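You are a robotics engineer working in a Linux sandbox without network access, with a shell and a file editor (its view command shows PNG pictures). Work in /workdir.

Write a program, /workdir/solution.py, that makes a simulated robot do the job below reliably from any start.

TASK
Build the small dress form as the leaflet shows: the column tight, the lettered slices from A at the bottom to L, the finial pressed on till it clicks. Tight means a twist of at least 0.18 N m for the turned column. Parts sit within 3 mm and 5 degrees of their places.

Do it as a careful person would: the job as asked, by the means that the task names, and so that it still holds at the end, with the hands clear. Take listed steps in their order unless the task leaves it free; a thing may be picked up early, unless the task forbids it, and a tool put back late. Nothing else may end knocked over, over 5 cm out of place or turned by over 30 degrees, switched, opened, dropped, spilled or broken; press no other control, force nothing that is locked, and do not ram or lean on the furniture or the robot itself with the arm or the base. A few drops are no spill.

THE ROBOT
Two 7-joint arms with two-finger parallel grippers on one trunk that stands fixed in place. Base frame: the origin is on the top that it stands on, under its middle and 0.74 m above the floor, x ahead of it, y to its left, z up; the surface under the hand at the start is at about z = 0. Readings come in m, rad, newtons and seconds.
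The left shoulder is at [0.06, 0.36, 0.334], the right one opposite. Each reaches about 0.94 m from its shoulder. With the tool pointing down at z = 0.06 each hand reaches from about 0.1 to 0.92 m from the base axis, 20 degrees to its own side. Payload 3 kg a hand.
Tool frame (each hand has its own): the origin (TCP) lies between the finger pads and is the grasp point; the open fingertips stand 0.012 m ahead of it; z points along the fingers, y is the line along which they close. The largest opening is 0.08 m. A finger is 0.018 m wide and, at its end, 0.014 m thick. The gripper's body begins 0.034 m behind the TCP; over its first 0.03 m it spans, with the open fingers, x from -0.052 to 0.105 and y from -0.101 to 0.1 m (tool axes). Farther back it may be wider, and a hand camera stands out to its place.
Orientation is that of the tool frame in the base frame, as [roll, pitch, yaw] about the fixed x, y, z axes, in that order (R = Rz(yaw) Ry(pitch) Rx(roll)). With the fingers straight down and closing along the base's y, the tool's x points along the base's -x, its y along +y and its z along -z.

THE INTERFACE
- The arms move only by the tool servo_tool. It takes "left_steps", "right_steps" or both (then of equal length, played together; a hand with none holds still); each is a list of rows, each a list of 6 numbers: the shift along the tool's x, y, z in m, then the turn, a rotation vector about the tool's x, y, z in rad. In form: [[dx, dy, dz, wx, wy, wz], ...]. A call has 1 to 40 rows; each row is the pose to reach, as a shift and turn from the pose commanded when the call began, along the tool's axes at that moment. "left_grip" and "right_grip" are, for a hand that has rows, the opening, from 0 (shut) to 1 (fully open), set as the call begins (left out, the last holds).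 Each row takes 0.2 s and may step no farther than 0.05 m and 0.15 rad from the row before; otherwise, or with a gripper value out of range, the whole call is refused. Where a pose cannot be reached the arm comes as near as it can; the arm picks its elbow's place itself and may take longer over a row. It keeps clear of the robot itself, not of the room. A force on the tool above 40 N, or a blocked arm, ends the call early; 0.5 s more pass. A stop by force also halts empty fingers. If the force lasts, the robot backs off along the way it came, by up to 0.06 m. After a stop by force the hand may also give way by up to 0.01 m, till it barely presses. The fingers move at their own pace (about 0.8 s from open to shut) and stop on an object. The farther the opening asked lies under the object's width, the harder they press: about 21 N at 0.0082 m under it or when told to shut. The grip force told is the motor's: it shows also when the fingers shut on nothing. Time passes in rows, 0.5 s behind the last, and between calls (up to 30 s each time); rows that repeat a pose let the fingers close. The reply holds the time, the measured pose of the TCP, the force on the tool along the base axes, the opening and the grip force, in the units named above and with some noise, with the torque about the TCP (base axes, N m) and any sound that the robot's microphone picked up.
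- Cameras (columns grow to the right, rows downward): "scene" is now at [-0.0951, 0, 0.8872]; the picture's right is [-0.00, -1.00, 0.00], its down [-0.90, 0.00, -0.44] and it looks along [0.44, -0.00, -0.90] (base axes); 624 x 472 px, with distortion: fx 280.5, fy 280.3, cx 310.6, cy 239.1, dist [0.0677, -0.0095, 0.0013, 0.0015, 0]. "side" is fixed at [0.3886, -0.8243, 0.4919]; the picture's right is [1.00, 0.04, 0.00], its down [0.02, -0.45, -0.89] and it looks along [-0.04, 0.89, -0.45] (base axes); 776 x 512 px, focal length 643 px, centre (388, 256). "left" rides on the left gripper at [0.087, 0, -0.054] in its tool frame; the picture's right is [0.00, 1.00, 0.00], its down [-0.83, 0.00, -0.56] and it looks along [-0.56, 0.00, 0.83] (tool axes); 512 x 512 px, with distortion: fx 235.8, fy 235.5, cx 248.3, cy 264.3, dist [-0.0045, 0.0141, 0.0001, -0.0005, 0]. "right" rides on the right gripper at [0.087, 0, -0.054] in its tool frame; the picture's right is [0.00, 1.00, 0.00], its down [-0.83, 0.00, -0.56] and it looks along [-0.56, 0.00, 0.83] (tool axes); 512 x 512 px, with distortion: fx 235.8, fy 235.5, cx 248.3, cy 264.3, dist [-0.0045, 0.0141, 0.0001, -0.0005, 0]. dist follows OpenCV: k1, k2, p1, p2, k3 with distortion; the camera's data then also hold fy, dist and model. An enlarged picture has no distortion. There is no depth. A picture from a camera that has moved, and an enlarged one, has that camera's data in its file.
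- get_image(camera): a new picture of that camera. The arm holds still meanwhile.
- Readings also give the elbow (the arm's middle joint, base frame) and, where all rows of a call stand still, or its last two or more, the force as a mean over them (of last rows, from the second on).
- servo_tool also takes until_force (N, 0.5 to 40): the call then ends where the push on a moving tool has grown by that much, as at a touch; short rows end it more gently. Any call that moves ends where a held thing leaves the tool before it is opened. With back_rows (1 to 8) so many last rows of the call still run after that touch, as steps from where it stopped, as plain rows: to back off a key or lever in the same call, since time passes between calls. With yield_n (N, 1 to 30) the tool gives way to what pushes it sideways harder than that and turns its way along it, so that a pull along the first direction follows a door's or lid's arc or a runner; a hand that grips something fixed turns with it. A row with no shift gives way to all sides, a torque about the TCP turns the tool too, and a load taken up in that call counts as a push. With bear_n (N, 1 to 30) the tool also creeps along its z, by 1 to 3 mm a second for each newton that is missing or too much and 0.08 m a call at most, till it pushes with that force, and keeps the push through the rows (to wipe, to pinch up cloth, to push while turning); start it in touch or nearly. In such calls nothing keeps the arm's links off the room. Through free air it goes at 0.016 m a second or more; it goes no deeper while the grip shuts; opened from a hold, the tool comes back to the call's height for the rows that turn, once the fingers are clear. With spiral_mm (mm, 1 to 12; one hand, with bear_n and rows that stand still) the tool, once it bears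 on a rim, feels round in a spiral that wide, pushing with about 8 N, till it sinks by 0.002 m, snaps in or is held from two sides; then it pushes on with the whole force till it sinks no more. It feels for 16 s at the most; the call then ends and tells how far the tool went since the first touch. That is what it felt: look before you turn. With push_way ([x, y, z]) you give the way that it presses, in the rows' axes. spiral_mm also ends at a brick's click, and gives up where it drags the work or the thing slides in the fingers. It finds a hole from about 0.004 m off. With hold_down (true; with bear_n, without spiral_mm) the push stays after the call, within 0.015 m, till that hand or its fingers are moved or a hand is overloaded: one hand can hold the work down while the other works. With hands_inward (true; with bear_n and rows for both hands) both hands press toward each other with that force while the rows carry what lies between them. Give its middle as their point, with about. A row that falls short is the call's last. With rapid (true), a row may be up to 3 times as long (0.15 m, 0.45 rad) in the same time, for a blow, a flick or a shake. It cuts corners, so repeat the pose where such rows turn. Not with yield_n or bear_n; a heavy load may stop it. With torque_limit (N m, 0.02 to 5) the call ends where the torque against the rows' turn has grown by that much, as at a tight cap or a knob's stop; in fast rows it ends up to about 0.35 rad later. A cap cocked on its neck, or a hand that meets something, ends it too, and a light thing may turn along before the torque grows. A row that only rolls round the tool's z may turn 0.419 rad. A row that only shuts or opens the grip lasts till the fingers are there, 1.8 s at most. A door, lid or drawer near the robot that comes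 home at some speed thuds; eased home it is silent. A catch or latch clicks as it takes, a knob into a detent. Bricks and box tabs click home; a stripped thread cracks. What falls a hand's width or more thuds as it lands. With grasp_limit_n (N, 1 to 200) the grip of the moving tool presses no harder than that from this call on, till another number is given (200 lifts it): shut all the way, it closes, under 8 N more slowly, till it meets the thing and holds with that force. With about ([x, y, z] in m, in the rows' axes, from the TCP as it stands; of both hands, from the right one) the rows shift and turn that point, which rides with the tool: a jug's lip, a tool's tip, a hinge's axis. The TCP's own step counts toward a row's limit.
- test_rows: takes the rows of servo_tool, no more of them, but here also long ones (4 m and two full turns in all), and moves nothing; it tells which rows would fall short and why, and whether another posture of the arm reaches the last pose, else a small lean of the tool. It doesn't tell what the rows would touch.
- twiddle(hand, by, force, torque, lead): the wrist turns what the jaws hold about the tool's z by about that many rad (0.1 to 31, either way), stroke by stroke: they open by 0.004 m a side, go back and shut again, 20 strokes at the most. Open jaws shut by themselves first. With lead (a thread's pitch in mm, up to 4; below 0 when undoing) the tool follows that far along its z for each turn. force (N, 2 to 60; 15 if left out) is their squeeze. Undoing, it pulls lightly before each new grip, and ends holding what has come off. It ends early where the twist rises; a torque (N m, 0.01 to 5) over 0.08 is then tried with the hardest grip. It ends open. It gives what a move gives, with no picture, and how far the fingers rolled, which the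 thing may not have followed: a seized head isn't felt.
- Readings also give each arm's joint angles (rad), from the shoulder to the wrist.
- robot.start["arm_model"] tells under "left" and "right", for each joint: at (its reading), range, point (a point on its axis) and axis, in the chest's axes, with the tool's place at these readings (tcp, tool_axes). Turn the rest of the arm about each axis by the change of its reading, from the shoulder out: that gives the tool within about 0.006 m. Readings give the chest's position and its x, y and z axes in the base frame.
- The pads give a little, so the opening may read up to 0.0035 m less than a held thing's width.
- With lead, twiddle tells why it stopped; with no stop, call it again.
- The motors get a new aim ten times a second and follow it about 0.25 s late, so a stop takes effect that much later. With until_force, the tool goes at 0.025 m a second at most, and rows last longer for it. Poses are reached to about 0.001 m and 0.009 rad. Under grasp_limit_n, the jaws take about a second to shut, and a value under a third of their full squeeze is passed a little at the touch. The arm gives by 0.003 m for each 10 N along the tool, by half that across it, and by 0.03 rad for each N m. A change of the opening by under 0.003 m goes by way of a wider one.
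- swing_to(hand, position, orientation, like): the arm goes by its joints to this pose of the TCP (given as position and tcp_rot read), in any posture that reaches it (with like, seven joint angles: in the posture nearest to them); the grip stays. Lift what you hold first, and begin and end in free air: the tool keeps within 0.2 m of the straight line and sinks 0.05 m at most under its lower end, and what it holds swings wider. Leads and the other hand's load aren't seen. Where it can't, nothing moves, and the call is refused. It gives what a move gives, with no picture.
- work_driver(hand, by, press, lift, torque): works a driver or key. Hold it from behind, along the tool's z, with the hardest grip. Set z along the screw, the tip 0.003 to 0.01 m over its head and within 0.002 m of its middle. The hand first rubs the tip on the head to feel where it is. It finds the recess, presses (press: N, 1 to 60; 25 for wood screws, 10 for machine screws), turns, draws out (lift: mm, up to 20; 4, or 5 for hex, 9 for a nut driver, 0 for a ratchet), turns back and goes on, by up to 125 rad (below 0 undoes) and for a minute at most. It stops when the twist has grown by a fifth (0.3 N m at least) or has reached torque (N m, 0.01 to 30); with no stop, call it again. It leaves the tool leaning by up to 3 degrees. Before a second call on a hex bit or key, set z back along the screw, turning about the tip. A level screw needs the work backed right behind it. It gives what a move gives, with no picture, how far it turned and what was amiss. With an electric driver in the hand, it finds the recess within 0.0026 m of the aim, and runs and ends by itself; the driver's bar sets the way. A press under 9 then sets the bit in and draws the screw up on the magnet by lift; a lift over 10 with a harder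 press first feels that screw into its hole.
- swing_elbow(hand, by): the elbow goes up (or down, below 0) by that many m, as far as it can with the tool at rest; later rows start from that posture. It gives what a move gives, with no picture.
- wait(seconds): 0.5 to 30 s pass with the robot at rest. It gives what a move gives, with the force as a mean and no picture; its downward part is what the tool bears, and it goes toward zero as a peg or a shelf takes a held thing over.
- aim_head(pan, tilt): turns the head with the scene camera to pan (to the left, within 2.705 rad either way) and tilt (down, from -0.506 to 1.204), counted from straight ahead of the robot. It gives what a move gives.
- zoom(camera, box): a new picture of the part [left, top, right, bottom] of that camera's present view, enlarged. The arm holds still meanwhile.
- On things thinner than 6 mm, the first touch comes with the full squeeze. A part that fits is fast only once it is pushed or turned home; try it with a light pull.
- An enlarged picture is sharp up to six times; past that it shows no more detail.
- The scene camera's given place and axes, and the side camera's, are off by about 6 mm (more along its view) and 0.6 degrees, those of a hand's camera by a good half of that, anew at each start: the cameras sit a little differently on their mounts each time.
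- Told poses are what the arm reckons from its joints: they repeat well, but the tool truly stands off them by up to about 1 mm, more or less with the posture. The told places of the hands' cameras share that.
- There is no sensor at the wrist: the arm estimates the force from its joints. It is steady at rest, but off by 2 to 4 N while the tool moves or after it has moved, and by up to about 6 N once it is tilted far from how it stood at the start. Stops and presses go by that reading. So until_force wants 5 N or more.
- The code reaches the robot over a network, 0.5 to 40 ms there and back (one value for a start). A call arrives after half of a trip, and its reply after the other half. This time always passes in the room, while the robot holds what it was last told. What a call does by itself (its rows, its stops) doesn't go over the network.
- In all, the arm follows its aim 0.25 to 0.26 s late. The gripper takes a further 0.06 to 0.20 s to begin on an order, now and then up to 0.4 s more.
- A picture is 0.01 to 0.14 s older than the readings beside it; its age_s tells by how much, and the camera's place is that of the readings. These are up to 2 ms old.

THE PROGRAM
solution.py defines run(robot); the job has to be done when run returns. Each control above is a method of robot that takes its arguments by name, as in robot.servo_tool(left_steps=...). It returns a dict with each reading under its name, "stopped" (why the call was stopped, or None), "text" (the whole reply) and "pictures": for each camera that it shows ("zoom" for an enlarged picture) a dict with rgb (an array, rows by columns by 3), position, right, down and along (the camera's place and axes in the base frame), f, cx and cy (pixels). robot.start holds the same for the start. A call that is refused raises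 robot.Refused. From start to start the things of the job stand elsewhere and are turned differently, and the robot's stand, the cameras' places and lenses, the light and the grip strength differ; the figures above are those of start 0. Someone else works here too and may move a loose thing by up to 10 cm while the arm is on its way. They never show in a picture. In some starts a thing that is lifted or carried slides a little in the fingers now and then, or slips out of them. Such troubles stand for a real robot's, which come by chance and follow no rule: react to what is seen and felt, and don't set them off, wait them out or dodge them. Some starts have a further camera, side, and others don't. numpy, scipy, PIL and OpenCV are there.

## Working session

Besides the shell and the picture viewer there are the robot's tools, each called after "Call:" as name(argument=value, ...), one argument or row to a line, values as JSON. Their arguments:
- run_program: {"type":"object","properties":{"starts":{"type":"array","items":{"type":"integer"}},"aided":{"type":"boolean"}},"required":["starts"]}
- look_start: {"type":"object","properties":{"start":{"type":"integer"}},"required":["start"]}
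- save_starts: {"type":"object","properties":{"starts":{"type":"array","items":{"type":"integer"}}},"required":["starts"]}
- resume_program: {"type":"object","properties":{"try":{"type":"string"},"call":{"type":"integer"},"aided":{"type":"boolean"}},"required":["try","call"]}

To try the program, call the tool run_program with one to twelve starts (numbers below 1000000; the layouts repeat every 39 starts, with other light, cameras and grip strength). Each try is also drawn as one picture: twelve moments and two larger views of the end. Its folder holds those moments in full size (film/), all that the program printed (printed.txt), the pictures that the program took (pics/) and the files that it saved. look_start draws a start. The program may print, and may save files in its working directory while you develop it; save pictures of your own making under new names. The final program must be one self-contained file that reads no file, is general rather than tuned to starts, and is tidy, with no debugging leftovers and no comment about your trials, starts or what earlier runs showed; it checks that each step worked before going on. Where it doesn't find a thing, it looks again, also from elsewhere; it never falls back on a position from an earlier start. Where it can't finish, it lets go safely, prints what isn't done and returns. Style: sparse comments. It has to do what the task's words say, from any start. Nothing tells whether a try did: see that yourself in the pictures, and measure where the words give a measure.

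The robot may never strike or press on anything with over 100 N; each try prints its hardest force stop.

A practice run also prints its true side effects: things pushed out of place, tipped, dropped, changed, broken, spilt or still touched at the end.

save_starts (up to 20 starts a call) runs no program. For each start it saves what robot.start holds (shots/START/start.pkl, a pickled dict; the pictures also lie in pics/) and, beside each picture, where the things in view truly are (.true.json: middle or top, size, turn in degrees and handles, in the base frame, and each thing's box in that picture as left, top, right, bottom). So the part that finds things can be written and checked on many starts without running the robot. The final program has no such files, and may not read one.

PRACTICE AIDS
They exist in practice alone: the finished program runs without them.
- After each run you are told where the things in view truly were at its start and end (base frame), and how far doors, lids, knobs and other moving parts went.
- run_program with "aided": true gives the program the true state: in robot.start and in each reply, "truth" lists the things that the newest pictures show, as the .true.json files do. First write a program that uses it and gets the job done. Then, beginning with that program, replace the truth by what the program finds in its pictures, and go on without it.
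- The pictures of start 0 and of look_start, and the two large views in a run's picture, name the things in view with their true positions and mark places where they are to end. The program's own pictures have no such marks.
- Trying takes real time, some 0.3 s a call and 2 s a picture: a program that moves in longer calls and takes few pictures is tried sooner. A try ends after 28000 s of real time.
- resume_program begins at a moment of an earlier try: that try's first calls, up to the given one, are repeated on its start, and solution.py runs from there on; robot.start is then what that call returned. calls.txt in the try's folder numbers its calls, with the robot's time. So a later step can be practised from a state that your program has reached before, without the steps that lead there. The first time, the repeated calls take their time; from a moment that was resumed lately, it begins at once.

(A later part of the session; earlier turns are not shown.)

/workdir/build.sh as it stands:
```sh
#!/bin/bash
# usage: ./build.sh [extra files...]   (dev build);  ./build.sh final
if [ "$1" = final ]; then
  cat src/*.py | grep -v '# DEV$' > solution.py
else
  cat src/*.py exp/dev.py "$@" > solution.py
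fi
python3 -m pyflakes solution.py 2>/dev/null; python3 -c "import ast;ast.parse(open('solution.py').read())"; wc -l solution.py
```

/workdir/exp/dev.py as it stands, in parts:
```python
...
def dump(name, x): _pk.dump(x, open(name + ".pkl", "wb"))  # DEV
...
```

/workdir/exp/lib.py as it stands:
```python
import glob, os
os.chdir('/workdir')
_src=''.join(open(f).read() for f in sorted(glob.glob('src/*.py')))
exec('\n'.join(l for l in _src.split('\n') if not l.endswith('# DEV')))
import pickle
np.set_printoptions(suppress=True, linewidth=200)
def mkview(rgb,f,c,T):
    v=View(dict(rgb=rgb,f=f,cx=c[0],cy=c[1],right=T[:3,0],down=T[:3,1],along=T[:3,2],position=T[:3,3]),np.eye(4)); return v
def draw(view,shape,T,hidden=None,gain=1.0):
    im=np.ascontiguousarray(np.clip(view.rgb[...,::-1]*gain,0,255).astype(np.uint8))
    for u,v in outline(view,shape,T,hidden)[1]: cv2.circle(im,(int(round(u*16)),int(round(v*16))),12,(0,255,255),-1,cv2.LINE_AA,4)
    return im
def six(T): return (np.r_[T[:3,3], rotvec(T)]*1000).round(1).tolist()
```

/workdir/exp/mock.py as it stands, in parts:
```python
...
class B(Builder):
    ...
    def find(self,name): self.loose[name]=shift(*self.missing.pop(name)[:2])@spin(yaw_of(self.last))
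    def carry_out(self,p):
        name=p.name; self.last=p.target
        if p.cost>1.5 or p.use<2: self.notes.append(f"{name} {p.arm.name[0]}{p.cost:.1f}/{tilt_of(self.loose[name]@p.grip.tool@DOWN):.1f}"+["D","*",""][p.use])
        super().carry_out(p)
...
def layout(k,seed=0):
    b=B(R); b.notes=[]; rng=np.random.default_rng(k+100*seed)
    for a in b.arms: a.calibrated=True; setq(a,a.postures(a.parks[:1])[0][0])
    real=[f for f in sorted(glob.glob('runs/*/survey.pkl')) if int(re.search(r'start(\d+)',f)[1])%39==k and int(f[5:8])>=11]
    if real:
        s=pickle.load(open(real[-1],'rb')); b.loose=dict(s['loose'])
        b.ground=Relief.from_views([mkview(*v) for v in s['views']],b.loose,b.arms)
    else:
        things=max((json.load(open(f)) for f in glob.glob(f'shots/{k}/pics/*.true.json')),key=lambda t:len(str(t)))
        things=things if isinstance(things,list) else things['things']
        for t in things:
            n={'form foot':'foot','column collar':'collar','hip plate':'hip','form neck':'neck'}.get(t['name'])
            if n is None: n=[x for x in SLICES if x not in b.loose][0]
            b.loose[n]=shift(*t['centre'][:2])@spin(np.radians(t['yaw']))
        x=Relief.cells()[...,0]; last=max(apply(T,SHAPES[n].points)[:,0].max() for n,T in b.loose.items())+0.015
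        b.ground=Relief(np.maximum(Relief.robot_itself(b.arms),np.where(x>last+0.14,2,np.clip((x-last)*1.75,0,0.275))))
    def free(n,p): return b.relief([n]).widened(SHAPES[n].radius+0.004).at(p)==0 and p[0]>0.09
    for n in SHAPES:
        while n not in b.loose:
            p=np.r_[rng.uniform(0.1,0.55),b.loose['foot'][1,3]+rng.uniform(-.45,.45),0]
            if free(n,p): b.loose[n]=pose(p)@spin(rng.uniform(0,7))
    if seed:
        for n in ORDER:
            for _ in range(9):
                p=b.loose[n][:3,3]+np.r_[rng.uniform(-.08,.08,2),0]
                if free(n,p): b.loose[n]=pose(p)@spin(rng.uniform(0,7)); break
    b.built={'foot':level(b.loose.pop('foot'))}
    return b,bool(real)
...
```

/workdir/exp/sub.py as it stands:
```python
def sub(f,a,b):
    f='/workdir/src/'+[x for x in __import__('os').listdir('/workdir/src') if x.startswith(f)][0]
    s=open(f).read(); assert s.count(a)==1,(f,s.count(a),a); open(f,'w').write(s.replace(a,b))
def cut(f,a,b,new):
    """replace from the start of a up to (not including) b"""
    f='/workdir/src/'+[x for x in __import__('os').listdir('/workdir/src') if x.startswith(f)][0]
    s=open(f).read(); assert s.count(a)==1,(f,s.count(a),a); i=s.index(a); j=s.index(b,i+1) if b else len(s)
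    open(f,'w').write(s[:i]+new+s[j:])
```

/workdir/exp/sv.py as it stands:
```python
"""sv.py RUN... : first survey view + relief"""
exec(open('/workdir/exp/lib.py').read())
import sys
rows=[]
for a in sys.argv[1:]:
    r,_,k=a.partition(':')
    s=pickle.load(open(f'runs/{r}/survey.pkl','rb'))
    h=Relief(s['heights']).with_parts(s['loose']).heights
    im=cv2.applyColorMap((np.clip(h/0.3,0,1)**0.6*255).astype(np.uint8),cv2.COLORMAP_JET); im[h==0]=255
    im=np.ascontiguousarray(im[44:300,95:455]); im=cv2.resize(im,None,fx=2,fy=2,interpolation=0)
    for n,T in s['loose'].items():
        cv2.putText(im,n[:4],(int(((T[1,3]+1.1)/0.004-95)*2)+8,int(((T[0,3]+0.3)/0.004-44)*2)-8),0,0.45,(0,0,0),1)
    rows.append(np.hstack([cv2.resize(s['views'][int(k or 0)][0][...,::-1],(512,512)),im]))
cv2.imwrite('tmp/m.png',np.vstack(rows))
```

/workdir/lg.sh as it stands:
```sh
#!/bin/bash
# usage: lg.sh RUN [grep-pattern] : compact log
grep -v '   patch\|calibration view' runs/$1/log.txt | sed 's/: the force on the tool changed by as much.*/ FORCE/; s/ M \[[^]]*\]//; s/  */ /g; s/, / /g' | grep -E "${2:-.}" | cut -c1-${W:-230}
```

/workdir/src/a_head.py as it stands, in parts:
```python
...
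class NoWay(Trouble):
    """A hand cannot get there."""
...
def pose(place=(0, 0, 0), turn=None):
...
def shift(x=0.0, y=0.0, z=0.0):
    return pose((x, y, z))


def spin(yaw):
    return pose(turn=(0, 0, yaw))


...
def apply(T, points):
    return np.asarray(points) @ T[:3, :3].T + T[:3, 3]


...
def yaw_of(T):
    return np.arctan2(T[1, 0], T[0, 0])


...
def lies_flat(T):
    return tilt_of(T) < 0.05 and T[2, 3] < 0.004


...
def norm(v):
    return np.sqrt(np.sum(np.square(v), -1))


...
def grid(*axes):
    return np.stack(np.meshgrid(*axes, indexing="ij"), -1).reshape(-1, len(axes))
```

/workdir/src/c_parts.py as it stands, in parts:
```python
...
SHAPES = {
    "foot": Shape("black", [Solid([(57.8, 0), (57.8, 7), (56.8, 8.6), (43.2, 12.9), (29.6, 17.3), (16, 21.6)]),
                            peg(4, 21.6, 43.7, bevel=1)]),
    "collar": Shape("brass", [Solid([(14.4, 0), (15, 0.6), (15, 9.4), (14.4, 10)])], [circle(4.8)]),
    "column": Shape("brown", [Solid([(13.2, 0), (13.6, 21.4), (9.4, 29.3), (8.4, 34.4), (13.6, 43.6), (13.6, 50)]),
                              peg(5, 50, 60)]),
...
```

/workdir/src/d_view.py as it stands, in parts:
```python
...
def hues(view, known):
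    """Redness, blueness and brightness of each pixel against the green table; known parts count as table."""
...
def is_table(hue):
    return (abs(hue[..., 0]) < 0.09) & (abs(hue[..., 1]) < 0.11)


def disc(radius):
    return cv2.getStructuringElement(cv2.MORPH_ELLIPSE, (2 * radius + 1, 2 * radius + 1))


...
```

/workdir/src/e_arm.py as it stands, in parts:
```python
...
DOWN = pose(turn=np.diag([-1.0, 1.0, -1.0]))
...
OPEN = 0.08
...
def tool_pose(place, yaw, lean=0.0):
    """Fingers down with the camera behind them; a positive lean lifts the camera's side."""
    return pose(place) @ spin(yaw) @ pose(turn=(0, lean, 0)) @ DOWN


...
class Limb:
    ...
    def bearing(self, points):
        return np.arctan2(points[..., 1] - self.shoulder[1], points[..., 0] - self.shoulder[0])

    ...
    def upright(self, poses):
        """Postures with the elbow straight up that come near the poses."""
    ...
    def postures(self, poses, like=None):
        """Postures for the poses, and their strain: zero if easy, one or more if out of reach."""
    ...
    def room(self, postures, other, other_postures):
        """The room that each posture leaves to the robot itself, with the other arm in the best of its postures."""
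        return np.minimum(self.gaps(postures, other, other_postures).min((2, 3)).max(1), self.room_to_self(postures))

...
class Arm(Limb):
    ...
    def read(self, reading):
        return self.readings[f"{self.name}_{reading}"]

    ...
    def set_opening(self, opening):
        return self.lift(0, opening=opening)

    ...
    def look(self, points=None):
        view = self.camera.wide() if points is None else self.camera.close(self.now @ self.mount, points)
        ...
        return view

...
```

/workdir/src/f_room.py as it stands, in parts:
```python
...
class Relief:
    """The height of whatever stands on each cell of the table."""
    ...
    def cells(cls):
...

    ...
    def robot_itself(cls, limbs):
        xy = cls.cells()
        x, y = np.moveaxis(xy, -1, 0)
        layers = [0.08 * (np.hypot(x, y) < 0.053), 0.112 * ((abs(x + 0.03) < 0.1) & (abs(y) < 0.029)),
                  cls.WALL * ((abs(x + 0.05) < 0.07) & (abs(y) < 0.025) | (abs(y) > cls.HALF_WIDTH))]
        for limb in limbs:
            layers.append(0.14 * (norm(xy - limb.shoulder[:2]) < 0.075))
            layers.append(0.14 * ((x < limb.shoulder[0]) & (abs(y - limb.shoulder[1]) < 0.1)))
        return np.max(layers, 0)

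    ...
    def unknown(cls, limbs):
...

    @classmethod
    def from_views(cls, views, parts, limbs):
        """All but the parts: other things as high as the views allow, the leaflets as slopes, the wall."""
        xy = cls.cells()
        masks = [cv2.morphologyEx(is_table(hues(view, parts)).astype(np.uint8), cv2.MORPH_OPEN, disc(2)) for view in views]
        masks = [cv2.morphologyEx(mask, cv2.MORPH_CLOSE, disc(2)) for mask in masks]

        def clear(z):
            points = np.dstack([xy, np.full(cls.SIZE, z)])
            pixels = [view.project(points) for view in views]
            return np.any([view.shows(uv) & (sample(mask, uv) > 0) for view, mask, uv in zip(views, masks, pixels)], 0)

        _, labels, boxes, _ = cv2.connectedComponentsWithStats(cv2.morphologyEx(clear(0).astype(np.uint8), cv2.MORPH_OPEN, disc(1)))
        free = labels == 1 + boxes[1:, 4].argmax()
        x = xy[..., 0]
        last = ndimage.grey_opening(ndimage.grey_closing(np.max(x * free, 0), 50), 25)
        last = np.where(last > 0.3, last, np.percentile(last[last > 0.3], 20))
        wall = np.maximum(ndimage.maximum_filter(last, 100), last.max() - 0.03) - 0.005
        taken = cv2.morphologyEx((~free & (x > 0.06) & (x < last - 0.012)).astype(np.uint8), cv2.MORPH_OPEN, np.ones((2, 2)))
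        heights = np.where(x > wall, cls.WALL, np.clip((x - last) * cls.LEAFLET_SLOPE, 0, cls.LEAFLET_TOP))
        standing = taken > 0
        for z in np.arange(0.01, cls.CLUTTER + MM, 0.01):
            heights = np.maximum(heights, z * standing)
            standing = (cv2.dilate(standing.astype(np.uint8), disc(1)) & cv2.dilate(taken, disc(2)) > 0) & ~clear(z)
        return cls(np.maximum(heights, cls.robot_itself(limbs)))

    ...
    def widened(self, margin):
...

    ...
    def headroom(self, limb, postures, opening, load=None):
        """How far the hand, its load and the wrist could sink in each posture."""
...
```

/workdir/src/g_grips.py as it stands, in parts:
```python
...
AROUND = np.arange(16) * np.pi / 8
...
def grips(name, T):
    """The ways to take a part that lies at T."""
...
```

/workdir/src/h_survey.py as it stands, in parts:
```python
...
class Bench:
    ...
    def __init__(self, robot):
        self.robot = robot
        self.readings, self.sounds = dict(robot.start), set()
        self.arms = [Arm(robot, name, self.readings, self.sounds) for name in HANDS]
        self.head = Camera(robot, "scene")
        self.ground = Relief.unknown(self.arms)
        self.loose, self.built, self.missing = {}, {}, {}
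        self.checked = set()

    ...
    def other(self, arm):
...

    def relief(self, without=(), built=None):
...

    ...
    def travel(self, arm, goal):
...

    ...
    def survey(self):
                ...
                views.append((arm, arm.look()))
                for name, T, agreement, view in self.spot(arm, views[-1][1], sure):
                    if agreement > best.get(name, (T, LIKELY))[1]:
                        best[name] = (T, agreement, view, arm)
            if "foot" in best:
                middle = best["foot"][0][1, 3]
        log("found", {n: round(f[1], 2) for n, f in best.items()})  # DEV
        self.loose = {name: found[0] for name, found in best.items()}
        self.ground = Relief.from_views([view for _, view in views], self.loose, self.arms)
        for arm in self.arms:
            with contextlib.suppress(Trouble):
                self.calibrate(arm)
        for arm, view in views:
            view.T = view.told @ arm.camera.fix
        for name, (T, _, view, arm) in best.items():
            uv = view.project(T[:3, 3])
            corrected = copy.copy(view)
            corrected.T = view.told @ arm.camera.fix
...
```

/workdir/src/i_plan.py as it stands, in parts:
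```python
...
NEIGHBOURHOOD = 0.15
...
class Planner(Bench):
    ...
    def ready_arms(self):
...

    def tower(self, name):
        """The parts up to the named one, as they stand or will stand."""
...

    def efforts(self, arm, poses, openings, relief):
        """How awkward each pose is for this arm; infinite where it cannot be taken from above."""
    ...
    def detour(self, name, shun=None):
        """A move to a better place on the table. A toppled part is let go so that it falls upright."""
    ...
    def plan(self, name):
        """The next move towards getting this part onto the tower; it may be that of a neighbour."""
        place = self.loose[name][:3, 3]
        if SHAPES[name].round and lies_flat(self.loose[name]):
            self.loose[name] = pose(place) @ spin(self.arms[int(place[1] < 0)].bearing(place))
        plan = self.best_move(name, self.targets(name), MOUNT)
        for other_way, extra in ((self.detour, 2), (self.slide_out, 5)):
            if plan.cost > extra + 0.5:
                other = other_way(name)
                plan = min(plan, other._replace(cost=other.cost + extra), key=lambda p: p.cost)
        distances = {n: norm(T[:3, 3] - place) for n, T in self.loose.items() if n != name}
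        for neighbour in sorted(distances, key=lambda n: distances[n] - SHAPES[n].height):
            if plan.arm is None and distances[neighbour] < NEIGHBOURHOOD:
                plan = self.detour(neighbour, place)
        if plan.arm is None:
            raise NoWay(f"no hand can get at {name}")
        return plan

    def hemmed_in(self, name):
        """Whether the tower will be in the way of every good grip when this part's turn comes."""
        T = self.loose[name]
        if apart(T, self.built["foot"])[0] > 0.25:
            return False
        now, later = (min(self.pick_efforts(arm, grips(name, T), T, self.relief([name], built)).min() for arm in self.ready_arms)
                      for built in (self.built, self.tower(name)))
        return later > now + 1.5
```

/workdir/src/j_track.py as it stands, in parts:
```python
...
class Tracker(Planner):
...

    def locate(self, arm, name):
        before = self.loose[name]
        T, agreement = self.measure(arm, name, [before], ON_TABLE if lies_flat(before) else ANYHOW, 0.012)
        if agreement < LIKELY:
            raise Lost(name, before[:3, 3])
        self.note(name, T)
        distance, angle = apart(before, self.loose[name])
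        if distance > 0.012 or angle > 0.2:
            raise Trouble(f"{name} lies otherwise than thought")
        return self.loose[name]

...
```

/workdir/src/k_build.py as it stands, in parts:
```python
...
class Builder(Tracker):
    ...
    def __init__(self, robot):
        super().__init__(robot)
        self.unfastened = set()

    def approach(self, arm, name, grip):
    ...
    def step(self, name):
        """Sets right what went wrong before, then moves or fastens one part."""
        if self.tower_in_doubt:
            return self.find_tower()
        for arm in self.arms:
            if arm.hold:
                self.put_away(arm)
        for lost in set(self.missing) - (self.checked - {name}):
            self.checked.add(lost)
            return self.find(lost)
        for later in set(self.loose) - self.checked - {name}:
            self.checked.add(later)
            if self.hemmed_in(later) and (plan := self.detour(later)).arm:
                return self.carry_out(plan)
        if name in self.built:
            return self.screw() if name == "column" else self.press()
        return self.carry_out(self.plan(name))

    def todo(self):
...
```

```bash
cd /workdir && cat > exp/why.py <<'EOF'
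import sys; sys.path.insert(0,'/workdir/exp')
from mock import *
np.set_printoptions(legacy='1.25')
def why(b,n,top=6):
    p=b.loose[n][:3,3]
    if SHAPES[n].round and lies_flat(b.loose[n]): b.loose[n]=pose(p)@spin(b.arms[int(p[1]<0)].bearing(p))
    T=b.loose[n]; rel=b.relief([n]).widened(.004); out=[]
    for arm in b.arms:
        gs=grips(n,T); P=np.array([T@g.tool for g in gs]); q,s=arm.postures(P); q2,s2=arm.postures(shift(z=.045)@P); o=b.other(arm)
        r=arm.room(q,o,o.upright(o.parks)); r2=arm.room(q2,o,o.upright(o.parks))
        for k,g in enumerate(gs):
            if max(s[k],s2[k])<1.3:
                h=rel.headroom(arm,q[k:k+1],g.opening)[0]
                bad=max(0,max(s[k],s2[k])-1)*0.1+max(0,-min(r[k],r2[k]))+max(0,-h)
                out.append((bad,f"{arm.name} w{g.width*1000:.0f} z{P[k,2,3]:.3f} lean {np.arcsin(P[k,2,0]):.2f} yaw {yaw_of(P[k]@DOWN):.2f} q{q[k].round(1)} s {s[k]:.2f} {s2[k]:.2f} room {r[k]:.3f} {r2[k]:.3f} head {h:.3f}"))
    for x in sorted(out)[:top]: print(x[1])
if __name__=='__main__':
    why(layout(int(sys.argv[1]),int(sys.argv[3]) if sys.argv[3:] else 0)[0],sys.argv[2])
EOF
python3 exp/why.py 25 neck; python3 exp/why.py 31 finial; python3 exp/sv.py 016_start31:2
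```

```text
left w6 z0.038 lean 0.93 yaw 0.33 q[-0.3  0.3 -0.   2.9 -0.   0.9 -0. ] s 0.00 0.00 room 0.032 0.024 head -0.036
left w24 z0.027 lean 0.85 yaw 0.33 q[-0.3  0.3  0.   3.   0.   0.8  0. ] s 0.00 0.41 room 0.027 0.015 head -0.041
left w6 z0.037 lean 1.00 yaw 0.33 q[-0.3  0.3 -0.   2.9 -0.   1.   0. ] s 0.00 0.00 room 0.041 0.033 head -0.042
left w25 z0.022 lean 0.85 yaw 0.33 q[-0.3  0.3 -0.   2.9  0.   0.8 -0. ] s 0.00 0.31 room 0.030 0.015 head -0.045
left w24 z0.027 lean 0.93 yaw 0.33 q[-0.3  0.3 -0.   2.9 -0.   0.9 -0. ] s 0.00 0.00 room 0.036 0.025 head -0.047
left w25 z0.022 lean 0.93 yaw 0.33 q[-0.3  0.3 -0.   2.9 -0.   0.8 -0. ] s 0.00 0.00 room 0.038 0.025 head -0.052
right w17 z0.025 lean -0.40 yaw 0.43 q[-1.9  0.6  0.8  2.8 -0.3 -0.1 -1.3] s 0.14 0.24 room 0.090 0.087 head -0.033
right w17 z0.025 lean 0.40 yaw -2.71 q[-1.9  0.6  0.8  2.8 -0.3 -0.1  1.8] s 0.54 0.24 room 0.090 0.087 head -0.033
right w17 z0.025 lean -0.40 yaw 0.82 q[-1.7  0.4  0.8  2.7  0.5  0.2 -2.2] s 0.25 0.48 room 0.148 0.174 head -0.033
right w17 z0.025 lean 0.40 yaw -2.32 q[-1.7  0.4  0.8  2.7  0.5  0.2  0.9] s 0.25 0.48 room 0.148 0.174 head -0.033
right w17 z0.025 lean -0.50 yaw 0.43 q[-2.   0.7  0.8  2.8 -0.3 -0.1 -1.4] s 0.18 0.21 room 0.084 0.082 head -0.037
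right w17 z0.024 lean 0.20 yaw -2.71 q[-1.4  0.4  0.5  2.8 -0.  -0.1  1.8] s 0.62 0.37 room 0.118 0.131 head -0.037
```

View /workdir/tmp/m.png

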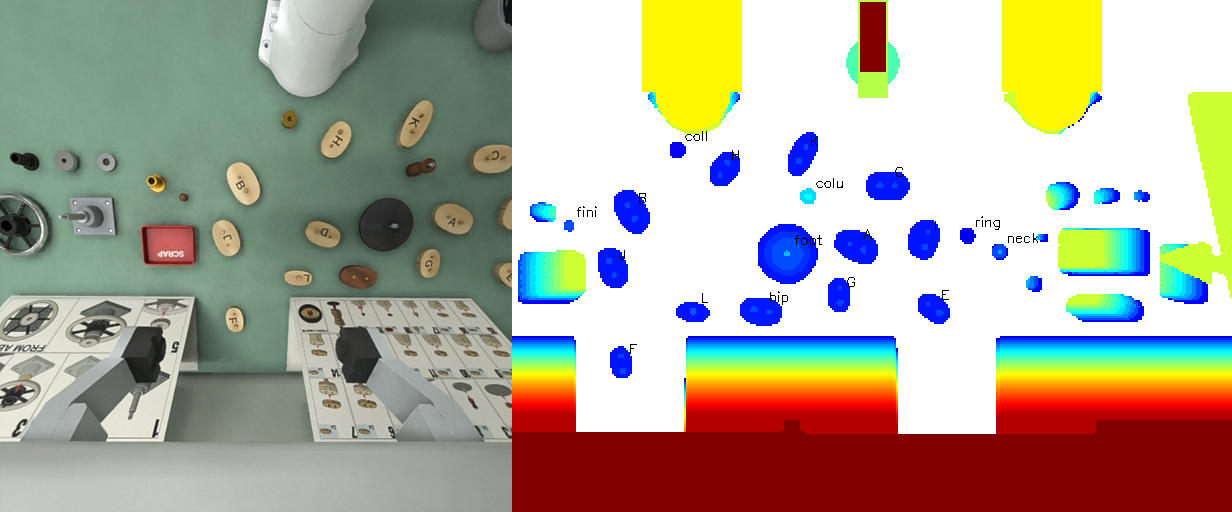

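```bash
cd /workdir && python3 - <<'EOF'
exec(open('/workdir/exp/sub.py').read())
sub('f','< 0.075))','< 0.082))')
cut('f','    def from_views','        def clear(z)','''    def from_views(cls, sights, limbs):
        """All but the parts: other things as high as the views allow, the leaflets as slopes, the wall.

        Each sight is a view with the parts in it that are to count as bare table."""
        xy = cls.cells()
        views = [view for view, _ in sights]
        masks = [cv2.morphologyEx(is_table(hues(*sight)).astype(np.uint8), cv2.MORPH_OPEN, disc(2)) for sight in sights]
        masks = [cv2.morphologyEx(mask, cv2.MORPH_CLOSE, disc(2)) for mask in masks]

''')
sub('f','''        taken = cv2.morphologyEx((~free & (x > 0.06) & (x < last - 0.012)).astype(np.uint8), cv2.MORPH_OPEN, np.ones((2, 2)))
''','''        robot = cls(cls.robot_itself(limbs))
        taken = ~free & (x > 0.06) & (x < last - 0.012) & (robot.widened(0.02).heights == 0)
        taken = cv2.morphologyEx(taken.astype(np.uint8), cv2.MORPH_OPEN, np.ones((2, 2)))
''')
sub('f','return cls(np.maximum(heights, cls.robot_itself(limbs)))','return cls(np.maximum(heights, robot.heights))')
sub('h','''        self.ground = Relief.from_views([view for _, view in views], self.loose, self.arms)
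        for arm in self.arms:''','''        self.ground = Relief.from_views([(view, self.loose) for _, view in views], self.arms)
        for arm in self.arms:''')
sub('h','''        self.ground = Relief.from_views([view for _, view in views], self.loose, self.arms)
        for name in self.missing:''','''        self.sights = [(view, dict(self.loose)) for _, view in views]
        self.ground = Relief.from_views(self.sights, self.arms)
        for name in self.missing:''')
sub('h','''        self.ground = Relief.unknown(self.arms)
''','''        self.ground, self.sights = Relief.unknown(self.arms), []
''')
sub('j','''    def locate(self''','''    def look_around(self, place):
        """Looks at a place from low down on several sides, to learn how high the things around it are."""
        for heading in AROUND[::2]:
            poses = [tool_pose(place + apply(spin(heading), (-back, 0, z)), heading + turn)
                     for back, z, turn in grid((0.16, 0.1), (0.16, 0.22), (0, 0.6, -0.6))]
            costs = [self.efforts(arm, poses, OPEN, self.relief()) + 0.1 * np.arange(len(poses)) + 2 * norm(arm.shoulder - place)
                     for arm in self.ready_arms]
            if np.isfinite(np.min(costs)):
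                which, k = np.unravel_index(np.argmin(costs), np.shape(costs))
                arm = self.ready_arms[which]
                with contextlib.suppress(NoWay):
                    self.travel(arm, poses[k])
                    arm.set_opening(OPEN)
                    self.sights.append((arm.look(), {}))
        self.ground = Relief.from_views(self.sights, self.arms)
        dump("around", dict(views=[(v.rgb, v.f, v.centre, v.T) for v, _ in self.sights], loose=self.loose, heights=self.ground.heights))  # DEV

    def locate(self''')
cut('i','        distances = {n: norm','    def hemmed_in','''        return plan

    def make_room(self, name):
        """A move that takes one of this part's neighbours away."""
        place = self.loose[name][:3, 3]
        distances = {n: norm(T[:3, 3] - place) for n, T in self.loose.items() if n != name}
        for neighbour in sorted(distances, key=lambda n: distances[n] - SHAPES[n].height):
            if distances[neighbour] < NEIGHBOURHOOD and (plan := self.detour(neighbour, place)).arm:
                return plan
        raise NoWay(f"no hand can get at {name}")

''')
sub('i','''"""The next move towards getting this part onto the tower; it may be that of a neighbour."""''','''"""The next move towards getting this part onto the tower."""''')
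sub('k','''        return self.carry_out(self.plan(name))
''','''        plan, place = self.plan(name), self.loose[name][:3, 3]
        if plan.arm is None and all(norm(place - seen) > 0.03 for seen in self.looked_around):
            self.looked_around.append(place)
            return self.look_around(place)
        return self.carry_out(plan if plan.arm else self.make_room(name))
''')
sub('k','''        self.unfastened = set()
''','''        self.unfastened, self.looked_around = set(), []
''')
s=open('exp/mock.py').read()
s=s.replace("Relief.from_views([mkview(*v) for v in s['views']],b.loose,b.arms)","Relief.from_views([(mkview(*v),b.loose) for v in s['views']],b.arms)")
s=s.replace("    def carry_out(self,p):\n","    def look_around(self,p): self.notes.append('LOOK')\n    def carry_out(self,p):\n")
open('exp/mock.py','w').write(s)
EOF
./build.sh; V=1 OMP_NUM_THREADS=1 python3 exp/mock.py 0 25 31
```

```text
1936 solution.py
25r FAIL neck [0.169 0.397] 19 foot [ 0.318 -0.02 ] sw109 collar l8.0/0.4D collar l2.3/0.4 hip l5.8/0.2* B l6.1/0.4* D l1.7/0.2 H l3.4/0.5 LOOK [neck: no hand can get at neck]x11
31r FAIL finial [ 0.326 -0.608] -43 foot [ 0.382 -0.171] sw122 collar r7.6/0.8D hip l5.9/0.2* B r1.7/0.0 D r2.1/0.4 F r1.7/0.0 H l2.0/0.4 J r6.0/0.0D LOOK [finial: no hand can get at finial]x11
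```

Call:
run_program(
  starts=[4,25,31,15,30,6],
  aided=true,
)

```text
start 4: the program ran to its end; ended at 613 s after 520 calls; force stops 0; side effects: none; picture: runs/017_start4/film.png
truly, at the start (base frame, m): form foot middle [0.362, 0.105, 0.022], turned -80.0 degrees; column collar middle [0.499, 0.295, 0.005], turned -90.0 degrees; hip plate middle [0.495, 0.097, 0.011], turned -102.0 degrees; form slice middle [0.313, 0.252, 0.01], turned -106.0 degrees; form slice middle [0.191, -0.227, 0.01], turned -8.0 degrees; form slice middle [0.287, 0.387, 0.01], turned 166.0 degrees; form slice middle [0.377, -0.025, 0.01], turned -180.0 degrees; form slice middle [0.499, 0.4, 0.01], turned -105.0 degrees; form slice middle [0.534, -0.174, 0.01], turned 86.0 degrees; form slice middle [0.49, 0.198, 0.01], turned -72.0 degrees; form slice middle [0.098, 0.028, 0.01], turned 60.0 degrees; form slice middle [0.399, 0.396, 0.01], turned 28.0 degrees; form slice middle [0.334, -0.117, 0.01], turned -68.0 degrees; form slice middle [0.136, 0.166, 0.01], turned 144.0 degrees; form slice middle [0.436, -0.099, 0.011], turned 159.0 degrees; form neck middle [0.183, 0.41, 0.019], turned -77.0 degrees
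truly, at the end (base frame, m): form foot middle [0.362, 0.104, 0.022], turned -77.0 degrees; column collar middle [0.362, 0.104, 0.027], turned -122.0 degrees; hip plate middle [0.364, 0.103, 0.092], turned -136.0 degrees; form slice middle [0.364, 0.103, 0.106], turned -136.0 degrees; form slice middle [0.365, 0.102, 0.119], turned -136.0 degrees; form slice middle [0.364, 0.102, 0.132], turned -136.0 degrees; form slice middle [0.363, 0.103, 0.145], turned -136.0 degrees; form slice middle [0.363, 0.103, 0.158], turned -136.0 degrees; form slice middle [0.363, 0.104, 0.171], turned -136.0 degrees; form slice middle [0.362, 0.105, 0.184], turned -136.0 degrees; form slice middle [0.361, 0.106, 0.197], turned -136.0 degrees; form slice middle [0.36, 0.107, 0.21], turned -136.0 degrees; form slice middle [0.362, 0.106, 0.223], turned -136.0 degrees; form slice middle [0.364, 0.103, 0.236], turned -136.0 degrees; form slice middle [0.364, 0.102, 0.25], turned -136.0 degrees; form neck middle [0.363, 0.103, 0.271], turned -145.0 degrees
The dress form is built.
real 795 cpu 42

start 25: the program ran to its end; ended at 408 s after 276 calls; force stops 1, the hardest at 40 N; side effects: none; picture: runs/017_start25/film.png
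truly, at the start (base frame, m): form foot middle [0.32, -0.02, 0.022], turned -114.0 degrees; column collar middle [0.108, 0.003, 0.005], turned -60.0 degrees; hip plate middle [0.447, -0.036, 0.011], turned -99.0 degrees; form slice middle [0.328, 0.123, 0.01], turned -89.0 degrees; form slice middle [0.244, -0.334, 0.01], turned -92.0 degrees; form slice middle [0.237, 0.31, 0.01], turned -3.0 degrees; form slice middle [0.329, -0.169, 0.01], turned -14.0 degrees; form slice middle [0.479, 0.263, 0.01], turned -79.0 degrees; form slice middle [0.425, -0.291, 0.01], turned -60.0 degrees; form slice middle [0.41, 0.129, 0.01], turned -117.0 degrees; form slice middle [0.082, -0.08, 0.01], turned -163.0 degrees; form slice middle [0.375, 0.264, 0.01], turned 50.0 degrees; form slice middle [0.325, -0.273, 0.01], turned -87.0 degrees; form slice middle [0.185, 0.05, 0.01], turned -95.0 degrees; form slice middle [0.424, -0.163, 0.011], turned 24.0 degrees; form neck middle [0.169, 0.396, 0.019], turned -70.0 degrees
truly, at the end (base frame, m): form foot middle [0.32, -0.02, 0.022], turned -114.0 degrees; column collar middle [0.183, 0.162, 0.005], turned -66.0 degrees; hip plate middle [0.447, -0.036, 0.011], turned -99.0 degrees; form slice middle [0.389, 0.36, 0.01], turned -136.0 degrees; form slice middle [0.244, -0.334, 0.01], turned -92.0 degrees; form slice middle [0.237, 0.31, 0.01], turned -3.0 degrees; form slice middle [0.329, -0.169, 0.01], turned -14.0 degrees; form slice middle [0.479, 0.263, 0.01], turned -79.0 degrees; form slice middle [0.425, -0.291, 0.01], turned -60.0 degrees; form slice middle [0.41, 0.129, 0.01], turned -117.0 degrees; form slice middle [0.082, -0.08, 0.01], turned -163.0 degrees; form slice middle [0.375, 0.264, 0.01], turned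 50.0 degrees; form slice middle [0.325, -0.273, 0.01], turned -87.0 degrees; form slice middle [0.346, 0.165, 0.01], turned 0.0 degrees; form slice middle [0.424, -0.163, 0.011], turned 24.0 degrees; form neck middle [0.169, 0.396, 0.019], turned -70.0 degrees
T: no hand can get at collar
T: no hand can get at collar
T: no hand can get at collar
T: no hand can get at collar
T: no hand can get at collar
T: no hand can get at collar
T: no hand can get at collar
T: no hand can get at collar
T: no hand can get at collar
T: no hand can get at collar
T: no hand can get at collar
Stopped: no hand can get at collar.
Not done: collar, column, hip, A, B, C, D, E, F, G, H, I, J, K, L, neck, ring, finial
real 391 cpu 58

start 31: the program ran to its end; ended at 237 s after 160 calls; force stops 0; side effects: none; picture: runs/017_start31/film.png
truly, at the start (base frame, m): form foot middle [0.38, -0.172, 0.022], turned -96.0 degrees; column collar middle [0.174, -0.391, 0.005], turned -44.0 degrees; hip plate middle [0.496, -0.222, 0.011], turned -98.0 degrees; form slice middle [0.366, -0.031, 0.01], turned 67.0 degrees; form slice middle [0.297, -0.481, 0.01], turned 29.0 degrees; form slice middle [0.245, 0.029, 0.01], turned -89.0 degrees; form slice middle [0.401, -0.309, 0.01], turned -110.0 degrees; form slice middle [0.489, 0.122, 0.01], turned 52.0 degrees; form slice middle [0.6, -0.501, 0.01], turned 8.0 degrees; form slice middle [0.463, -0.067, 0.01], turned 3.0 degrees; form slice middle [0.213, -0.296, 0.01], turned 149.0 degrees; form slice middle [0.35, 0.102, 0.01], turned -14.0 degrees; form slice middle [0.411, -0.518, 0.01], turned -159.0 degrees; form slice middle [0.182, -0.14, 0.01], turned -25.0 degrees; form slice middle [0.498, -0.358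, 0.011], turned -95.0 degrees; form neck middle [0.375, 0.254, 0.019], turned -164.0 degrees
truly, at the end (base frame, m): form foot middle [0.38, -0.172, 0.022], turned -96.0 degrees; column collar middle [0.303, -0.391, 0.005], turned -44.0 degrees; hip plate middle [0.496, -0.222, 0.011], turned -98.0 degrees; form slice middle [0.366, -0.031, 0.01], turned 67.0 degrees; form slice middle [0.363, -0.415, 0.01], turned 28.0 degrees; form slice middle [0.245, 0.029, 0.01], turned -89.0 degrees; form slice middle [0.401, -0.309, 0.01], turned -110.0 degrees; form slice middle [0.489, 0.122, 0.01], turned 52.0 degrees; form slice middle [0.6, -0.501, 0.01], turned 8.0 degrees; form slice middle [0.463, -0.067, 0.01], turned 3.0 degrees; form slice middle [0.213, -0.296, 0.01], turned 149.0 degrees; form slice middle [0.35, 0.102, 0.01], turned -14.0 degrees; form slice middle [0.411, -0.518, 0.01], turned -159.0 degrees; form slice middle [0.182, -0.14, 0.01], turned -25.0 degrees; form slice middle [0.498, -0.358, 0.011], turned -95.0 degrees; form neck middle [0.375, 0.254, 0.019], turned -164.0 degrees
T: collar has moved or fallen
T: collar has moved or fallen
T: collar has moved or fallen
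T: collar has moved or fallen
T: collar has moved or fallen
T: B has moved or fallen
T: B has moved or fallen
T: the right hand has no clear way
T: the right hand has no clear way
T: the right hand has no clear way
T: the right hand has no clear way
Stopped: the right hand has no clear way.
Not done: collar, column, hip, A, B, C, D, E, F, G, H, I, J, K, L, neck, ring, finial
real 262 cpu 48

start 15: the program ran to its end; ended at 825 s after 643 calls; force stops 2, the hardest at 40 N; side effects: none; picture: runs/017_start15/film.png
truly, at the start (base frame, m): form foot middle [0.391, 0.04, 0.022], turned -91.0 degrees; column collar middle [0.251, 0.396, 0.005], turned 145.0 degrees; hip plate middle [0.497, 0.037, 0.011], turned -90.0 degrees; form slice middle [0.385, 0.186, 0.01], turned -3.0 degrees; form slice middle [0.11, -0.164, 0.01], turned -18.0 degrees; form slice middle [0.269, 0.249, 0.01], turned -108.0 degrees; form slice middle [0.317, -0.094, 0.01], turned -56.0 degrees; form slice middle [0.475, 0.289, 0.01], turned -1.0 degrees; form slice middle [0.409, -0.139, 0.01], turned 83.0 degrees; form slice middle [0.474, 0.154, 0.01], turned -106.0 degrees; form slice middle [0.208, -0.15, 0.01], turned 94.0 degrees; form slice middle [0.356, 0.375, 0.01], turned -11.0 degrees; form slice middle [0.329, -0.25, 0.01], turned -136.0 degrees; form slice middle [0.224, 0.051, 0.01], turned -25.0 degrees; form slice middle [0.487, -0.16, 0.011], turned 91.0 degrees; form neck middle [0.163, 0.276, 0.019], turned 126.0 degrees
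truly, at the end (base frame, m): form foot middle [0.391, 0.04, 0.022], turned -89.0 degrees; column collar middle [0.391, 0.04, 0.027], turned 92.0 degrees; hip plate middle [0.392, 0.039, 0.092], turned -180.0 degrees; form slice middle [0.392, 0.039, 0.106], turned -180.0 degrees; form slice middle [0.392, 0.038, 0.119], turned 180.0 degrees; form slice middle [0.392, 0.039, 0.132], turned 180.0 degrees; form slice middle [0.392, 0.04, 0.145], turned 180.0 degrees; form slice middle [0.392, 0.041, 0.158], turned 179.0 degrees; form slice middle [0.392, 0.041, 0.171], turned 179.0 degrees; form slice middle [0.392, 0.042, 0.184], turned 179.0 degrees; form slice middle [0.392, 0.043, 0.197], turned 179.0 degrees; form slice middle [0.392, 0.045, 0.21], turned 179.0 degrees; form slice middle [0.392, 0.043, 0.223], turned 179.0 degrees; form slice middle [0.391, 0.039, 0.236], turned 179.0 degrees; form slice middle [0.391, 0.038, 0.25], turned 179.0 degrees; form neck middle [0.391, 0.04, 0.271], turned -151.0 degrees
T: no hand can get at ring
T: no hand can get at ring
T: no hand can get at ring
T: no hand can get at ring
T: no hand can get at ring
T: no hand can get at ring
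T: no hand can get at ring
T: no hand can get at ring
T: no hand can get at ring
T: no hand can get at ring
T: no hand can get at ring
Stopped: no hand can get at ring.
Not done: ring, finial
real 1009 cpu 65

start 30: the program ran to its end; ended at 646 s after 565 calls; force stops 0; side effects: none; picture: runs/017_start30/film.png
truly, at the start (base frame, m): form foot middle [0.362, -0.086, 0.022], turned -89.0 degrees; column collar middle [0.146, -0.073, 0.005], turned 26.0 degrees; hip plate middle [0.476, -0.059, 0.011], turned -91.0 degrees; form slice middle [0.389, 0.066, 0.01], turned 100.0 degrees; form slice middle [0.052, -0.214, 0.01], turned 56.0 degrees; form slice middle [0.129, 0.179, 0.01], turned -6.0 degrees; form slice middle [0.378, -0.203, 0.01], turned -93.0 degrees; form slice middle [0.493, 0.268, 0.01], turned -70.0 degrees; form slice middle [0.486, -0.245, 0.01], turned 97.0 degrees; form slice middle [0.477, 0.032, 0.01], turned -91.0 degrees; form slice middle [0.211, -0.205, 0.01], turned -55.0 degrees; form slice middle [0.37, 0.186, 0.01], turned -33.0 degrees; form slice middle [0.315, -0.305, 0.01], turned -119.0 degrees; form slice middle [0.187, 0.036, 0.01], turned 129.0 degrees; form slice middle [0.47, -0.148, 0.011], turned 0.0 degrees; form neck middle [0.284, 0.325, 0.019], turned 128.0 degrees
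truly, at the end (base frame, m): form foot middle [0.362, -0.086, 0.022], turned -87.0 degrees; column collar middle [0.362, -0.087, 0.027], turned 22.0 degrees; hip plate middle [0.363, -0.088, 0.092], turned -158.0 degrees; form slice middle [0.363, -0.088, 0.106], turned -158.0 degrees; form slice middle [0.364, -0.089, 0.119], turned -158.0 degrees; form slice middle [0.364, -0.088, 0.132], turned -158.0 degrees; form slice middle [0.363, -0.087, 0.145], turned -157.0 degrees; form slice middle [0.363, -0.087, 0.158], turned -157.0 degrees; form slice middle [0.362, -0.087, 0.171], turned -157.0 degrees; form slice middle [0.362, -0.086, 0.184], turned -157.0 degrees; form slice middle [0.362, -0.085, 0.197], turned -157.0 degrees; form slice middle [0.361, -0.083, 0.21], turned -157.0 degrees; form slice middle [0.362, -0.085, 0.223], turned -157.0 degrees; form slice middle [0.363, -0.088, 0.236], turned -157.0 degrees; form slice middle [0.363, -0.089, 0.25], turned -157.0 degrees; form neck middle [0.363, -0.087, 0.271], turned 70.0 degrees
T: it found no way there; nothing moved
T: it found no way there; nothing moved
T: it found no way there; nothing moved
T: it found no way there; nothing moved
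T: it found no way there; nothing moved
T: it found no way there; nothing moved
The dress form is built.
real 832 cpu 43

start 6: the program ran to its end; ended at 272 s after 255 calls; force stops 2, the hardest at 40 N; side effects: none; picture: runs/017_start6/film.png
truly, at the start (base frame, m): form foot middle [0.354, 0.446, 0.022], turned -95.0 degrees; column collar middle [0.279, 0.3, 0.005], turned 86.0 degrees; hip plate middle [0.49, 0.446, 0.011], turned -76.0 degrees; form slice middle [0.373, 0.576, 0.01], turned -87.0 degrees; form slice middle [0.221, 0.15, 0.01], turned -98.0 degrees; form slice middle [0.184, 0.74, 0.01], turned 1.0 degrees; form slice middle [0.373, 0.276, 0.01], turned -165.0 degrees; form slice middle [0.481, 0.688, 0.01], turned 153.0 degrees; form slice middle [0.521, 0.169, 0.01], turned 48.0 degrees; form slice middle [0.483, 0.601, 0.01], turned 98.0 degrees; form slice middle [0.157, 0.249, 0.01], turned -13.0 degrees; form slice middle [0.318, 0.681, 0.01], turned 19.0 degrees; form slice middle [0.359, 0.166, 0.01], turned -21.0 degrees; form slice middle [0.137, 0.562, 0.01], turned 146.0 degrees; form slice middle [0.463, 0.257, 0.011], turned -114.0 degrees; form neck middle [0.272, 0.871, 0.019], turned -86.0 degrees
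truly, at the end (base frame, m): form foot middle [0.354, 0.446, 0.022], turned -95.0 degrees; column collar middle [0.354, 0.446, 0.027], turned 87.0 degrees; hip plate middle [0.49, 0.446, 0.011], turned -76.0 degrees; form slice middle [0.373, 0.576, 0.01], turned -87.0 degrees; form slice middle [0.221, 0.15, 0.01], turned -98.0 degrees; form slice middle [0.184, 0.74, 0.01], turned 1.0 degrees; form slice middle [0.373, 0.276, 0.01], turned -165.0 degrees; form slice middle [0.481, 0.688, 0.01], turned 153.0 degrees; form slice middle [0.521, 0.169, 0.01], turned 48.0 degrees; form slice middle [0.483, 0.601, 0.01], turned 98.0 degrees; form slice middle [0.157, 0.249, 0.01], turned -13.0 degrees; form slice middle [0.318, 0.681, 0.01], turned 19.0 degrees; form slice middle [0.32, 0.08, 0.01], turned -20.0 degrees; form slice middle [0.137, 0.562, 0.01], turned 146.0 degrees; form slice middle [0.463, 0.257, 0.011], turned -114.0 degrees; form neck middle [0.272, 0.871, 0.019], turned -86.0 degrees
T: column is not found
T: K is not found
T: neck is not found
T: I is not found
T: E is not found
T: no hand can get at column
T: no hand can get at column
T: no hand can get at column
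T: no hand can get at column
T: no hand can get at column
T: no hand can get at column
T: no hand can get at column
T: no hand can get at column
T: no hand can get at column
T: no hand can get at column
T: no hand can get at column
Stopped: no hand can get at column.
Not done: column, hip, A, B, C, D, E, F, G, H, I, J, K, L, neck, ring, finial
real 356 cpu 62
```

```bash
cd /workdir && cat > f.sh <<'EOF'
#!/bin/bash
sed 's/ up \[[^]]*\]//; s/^\[ *[0-9]*\]//; s/stopped (\(left\|right\) hand): the force on the tool passed its limit at \([0-9]*\) N.*/LIMIT \2/; s/stopped in row [0-9]* ([a-z]* hand)//; s/ hand out of reach approached as far as the arm can: row [0-9]*//; s/ servo / /' | cut -c1-${1:-150}
EOF
chmod +x f.sh; for r in 25 15 6; do echo == $r; W=400 ./lg.sh 017_start$r | grep -B3 -A1 'passed its limit' | ./f.sh; done; echo == 31;  W=400 ./lg.sh 017_start31 | grep -A32 -m1 'PLAN collar' | ./f.sh
```

```text
== 25
 301.6 r [180.7 162.7 22.3] yaw 0.55 gap 0.0 F [1.7 1.2 3.1]  FORCE
 missing collar
 302.4 r [180.7 162.9 22.3] yaw 0.55 gap 0.0 F [1.6 -0.6 7.8]
 303.6 r [188.8 159.4 22.5] yaw 0.54 gap 0.0 F [0.2 2.3 3.9] : the force on the tool passed its limit at 40 N (the readings are from after the stop); 
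 304.5 r [188.8 158.8 52.6] yaw 0.55 gap 0.0 F [-0.8 1.5 0.4]
== 15
 666.1 l [458.2 345.0 19.8] yaw -0.04 gap 0.0 F [-2.4 1.5 0.0]  FORCE
 missing ring
 666.9 l [458.1 345.0 19.8] yaw -0.04 gap 0.0 F [-1.2 1.4 3.8]
 670.4 l [394.5 319.4 19.8] yaw -0.04 gap 0.0 F [-2.9 0.4 1.8] : the force on the tool passed its limit at 40 N (the readings are from after the stop)
 671.3 l [394.6 319.6 50.0] yaw -0.04 gap 0.0 F [-2.3 0.5 -1.2]
--
 759.4 r [356.7 303.2 19.8] yaw -0.19 gap 0.0 F [4.3 -3.2 0.9]  FORCE
 missing ring
 760.1 r [356.7 303.7 19.8] yaw -0.19 gap 0.0 F [3.2 -3.8 3.9]
 762.6 r [369.7 337.8 19.7] yaw -0.19 gap 0.0 F [2.3 -1.1 1.1] : the force on the tool passed its limit at 40 N (the readings are from after the stop)
 763.5 r [369.2 337.8 49.4] yaw -0.19 gap 0.0 F [2.8 -0.9 -1.4]
== 6
 188.3 r [324.7 223.9 21.7] yaw 2.28 gap 0.0 F [-2.2 -0.7 0.2]  FORCE
 missing collar
 189.0 r [324.9 224.1 21.7] yaw 2.28 gap 0.0 F [-2.8 -1.2 4.4]
 190.1 r [330.0 222.4 21.7] yaw 2.28 gap 0.0 F [-0.9 -0.6 -0.4] : the force on the tool passed its limit at 40 N (the readings are from after the stop
 191.0 r [330.1 222.2 51.3] yaw 2.28 gap 0.0 F [-1.5 -0.2 -2.8]
--
 207.1 r [326.2 225.7 21.7] yaw 1.10 gap 0.0 F [-1.9 -0.6 0.8]  FORCE
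 missing collar
 207.9 r [326.3 226.0 21.7] yaw 1.10 gap 0.0 F [-2.2 -1.8 3.4]
 209.5 r [343.7 218.7 22.6] yaw 1.10 gap 0.0 F [-0.5 -0.4 -0.7] : the force on the tool passed its limit at 40 N (the readings are from after the stop
 210.4 r [343.6 218.6 51.0] yaw 1.10 gap 0.0 F [-0.4 0.2 -1.8]
== 31
 PLAN collar right 7.6 grip 2.0 lean 0.8 use 0 [243.0 -390.5 -0.3] yaw -15.0
 45.8 r [399.4 -310.2 73.5] yaw 2.23 gap 80.0 F [-1.5 2.1 -2.5]
 46.6 r [398.6 -310.4 93.9] yaw 2.23 gap 80.0 F [-1.6 1.8 -1.5]
 50.2 r swing [219.0 -378.1 63.5] yaw -1.05 gap 80.0 F [-1.5 1.1 -0.3]
 50.9 r [218.7 -377.6 43.7] yaw -1.05 gap 80.0 F [-3.1 1.1 1.0]
 measure 1 collar 0.7 [173.7 -390.9 0.1] yaw -15.0 moved [0.8 -0.2 0.5 -0.4 -0.0 -0.0] TRUE [([0.174 -0.391 0.005] -44.0 0 [0.0 0.01])]
 51.7 r [219.2 -377.1 28.1] yaw -1.05 gap 80.0 F [-3.6 1.5 0.7]
 52.5 r [219.1 -377.1 28.1] yaw -1.05 gap 80.0 F [-3.5 1.6 0.7]
 53.8 r [218.8 -377.7 25.0] yaw -1.05 gap 80.0 F [-3.9 2.1 0.7]  FORCE
 missing collar
 54.5 r [219.0 -377.9 24.5] yaw -1.06 gap 80.0 F [-3.7 2.6 6.2]
 57.8 r [288.6 -378.3 24.4] yaw -1.05 gap 80.0 F [-3.7 1.6 2.8]
 58.8 r [288.1 -377.9 52.6] yaw -1.05 gap 80.0 F [-3.7 1.2 -1.6]
 STEP collar t 58.8
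 60.9 r swing [419.1 -390.8 440.2] yaw -0.00 gap 80.0 F [-0.8 -0.2 -2.9]
 measure 2 collar 0.73 [234.5 -390.6 -2.9] yaw 0.0 moved [-0.3 0.3 -2.9 0.5 1.4 -0.0] TRUE [([0.236 -0.391 0.005] -44.0 0 [0.0 0.01])]
 STEP collar t 60.9
 PLAN collar right 5.9 grip 0.6 lean 0.6 use 0 [304.5 -390.6 -2.9] yaw -9.9
 63.6 r [419.3 -390.8 439.9] yaw -0.00 gap 49.9 F [-0.9 0.3 -2.9]
 68.5 r swing [234.6 -390.7 41.5] yaw 2.97 gap 49.9 F [-1.4 1.4 -1.6]
 measure 3 collar 0.81 [235.7 -390.7 -0.1] yaw -9.9 moved [1.2 0.1 2.8 -2.3 6.1 0.0] TRUE [([0.236 -0.391 0.005] -44.0 0 [0.0 0.01])]
 69.3 r [235.1 -390.7 27.5] yaw 2.97 gap 49.9 F [-2.3 0.9 -1.6]
 70.6 r [235.0 -390.7 27.5] yaw 2.97 gap 0.0 F [-2.1 1.0 -2.0]
 71.9 r [235.9 -390.7 25.0] yaw 2.97 gap 0.0 F [-2.0 0.8 -0.9]  FORCE
 missing collar
 72.6 r [235.9 -390.7 25.0] yaw 2.97 gap 0.0 F [-3.5 1.2 6.0]
 76.0 r [304.0 -390.6 25.0] yaw 2.97 gap 0.0 F [-5.7 -0.5 6.5]
 76.9 r [304.8 -390.6 53.1] yaw 2.97 gap 0.0 F [-0.4 1.2 -1.2]
 STEP collar t 76.9
 81.8 r swing [420.2 -390.8 439.8] yaw 0.00 gap 0.0 F [-2.6 1.3 -1.8]
 measure 4 collar 0.7 [301.8 -390.7 -9.5] yaw 0.0 moved [-1.0 0.1 -9.5 0.7 2.1 -0.0] TRUE [([0.303 -0.391 0.005] -44.0 0 [0.0 0.01])]
 STEP collar t 81.8
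 PLAN collar left 6.1 grip 0.4 lean 0.4 use 0 [357.2 -367.7 -9.5] yaw -7.2
```

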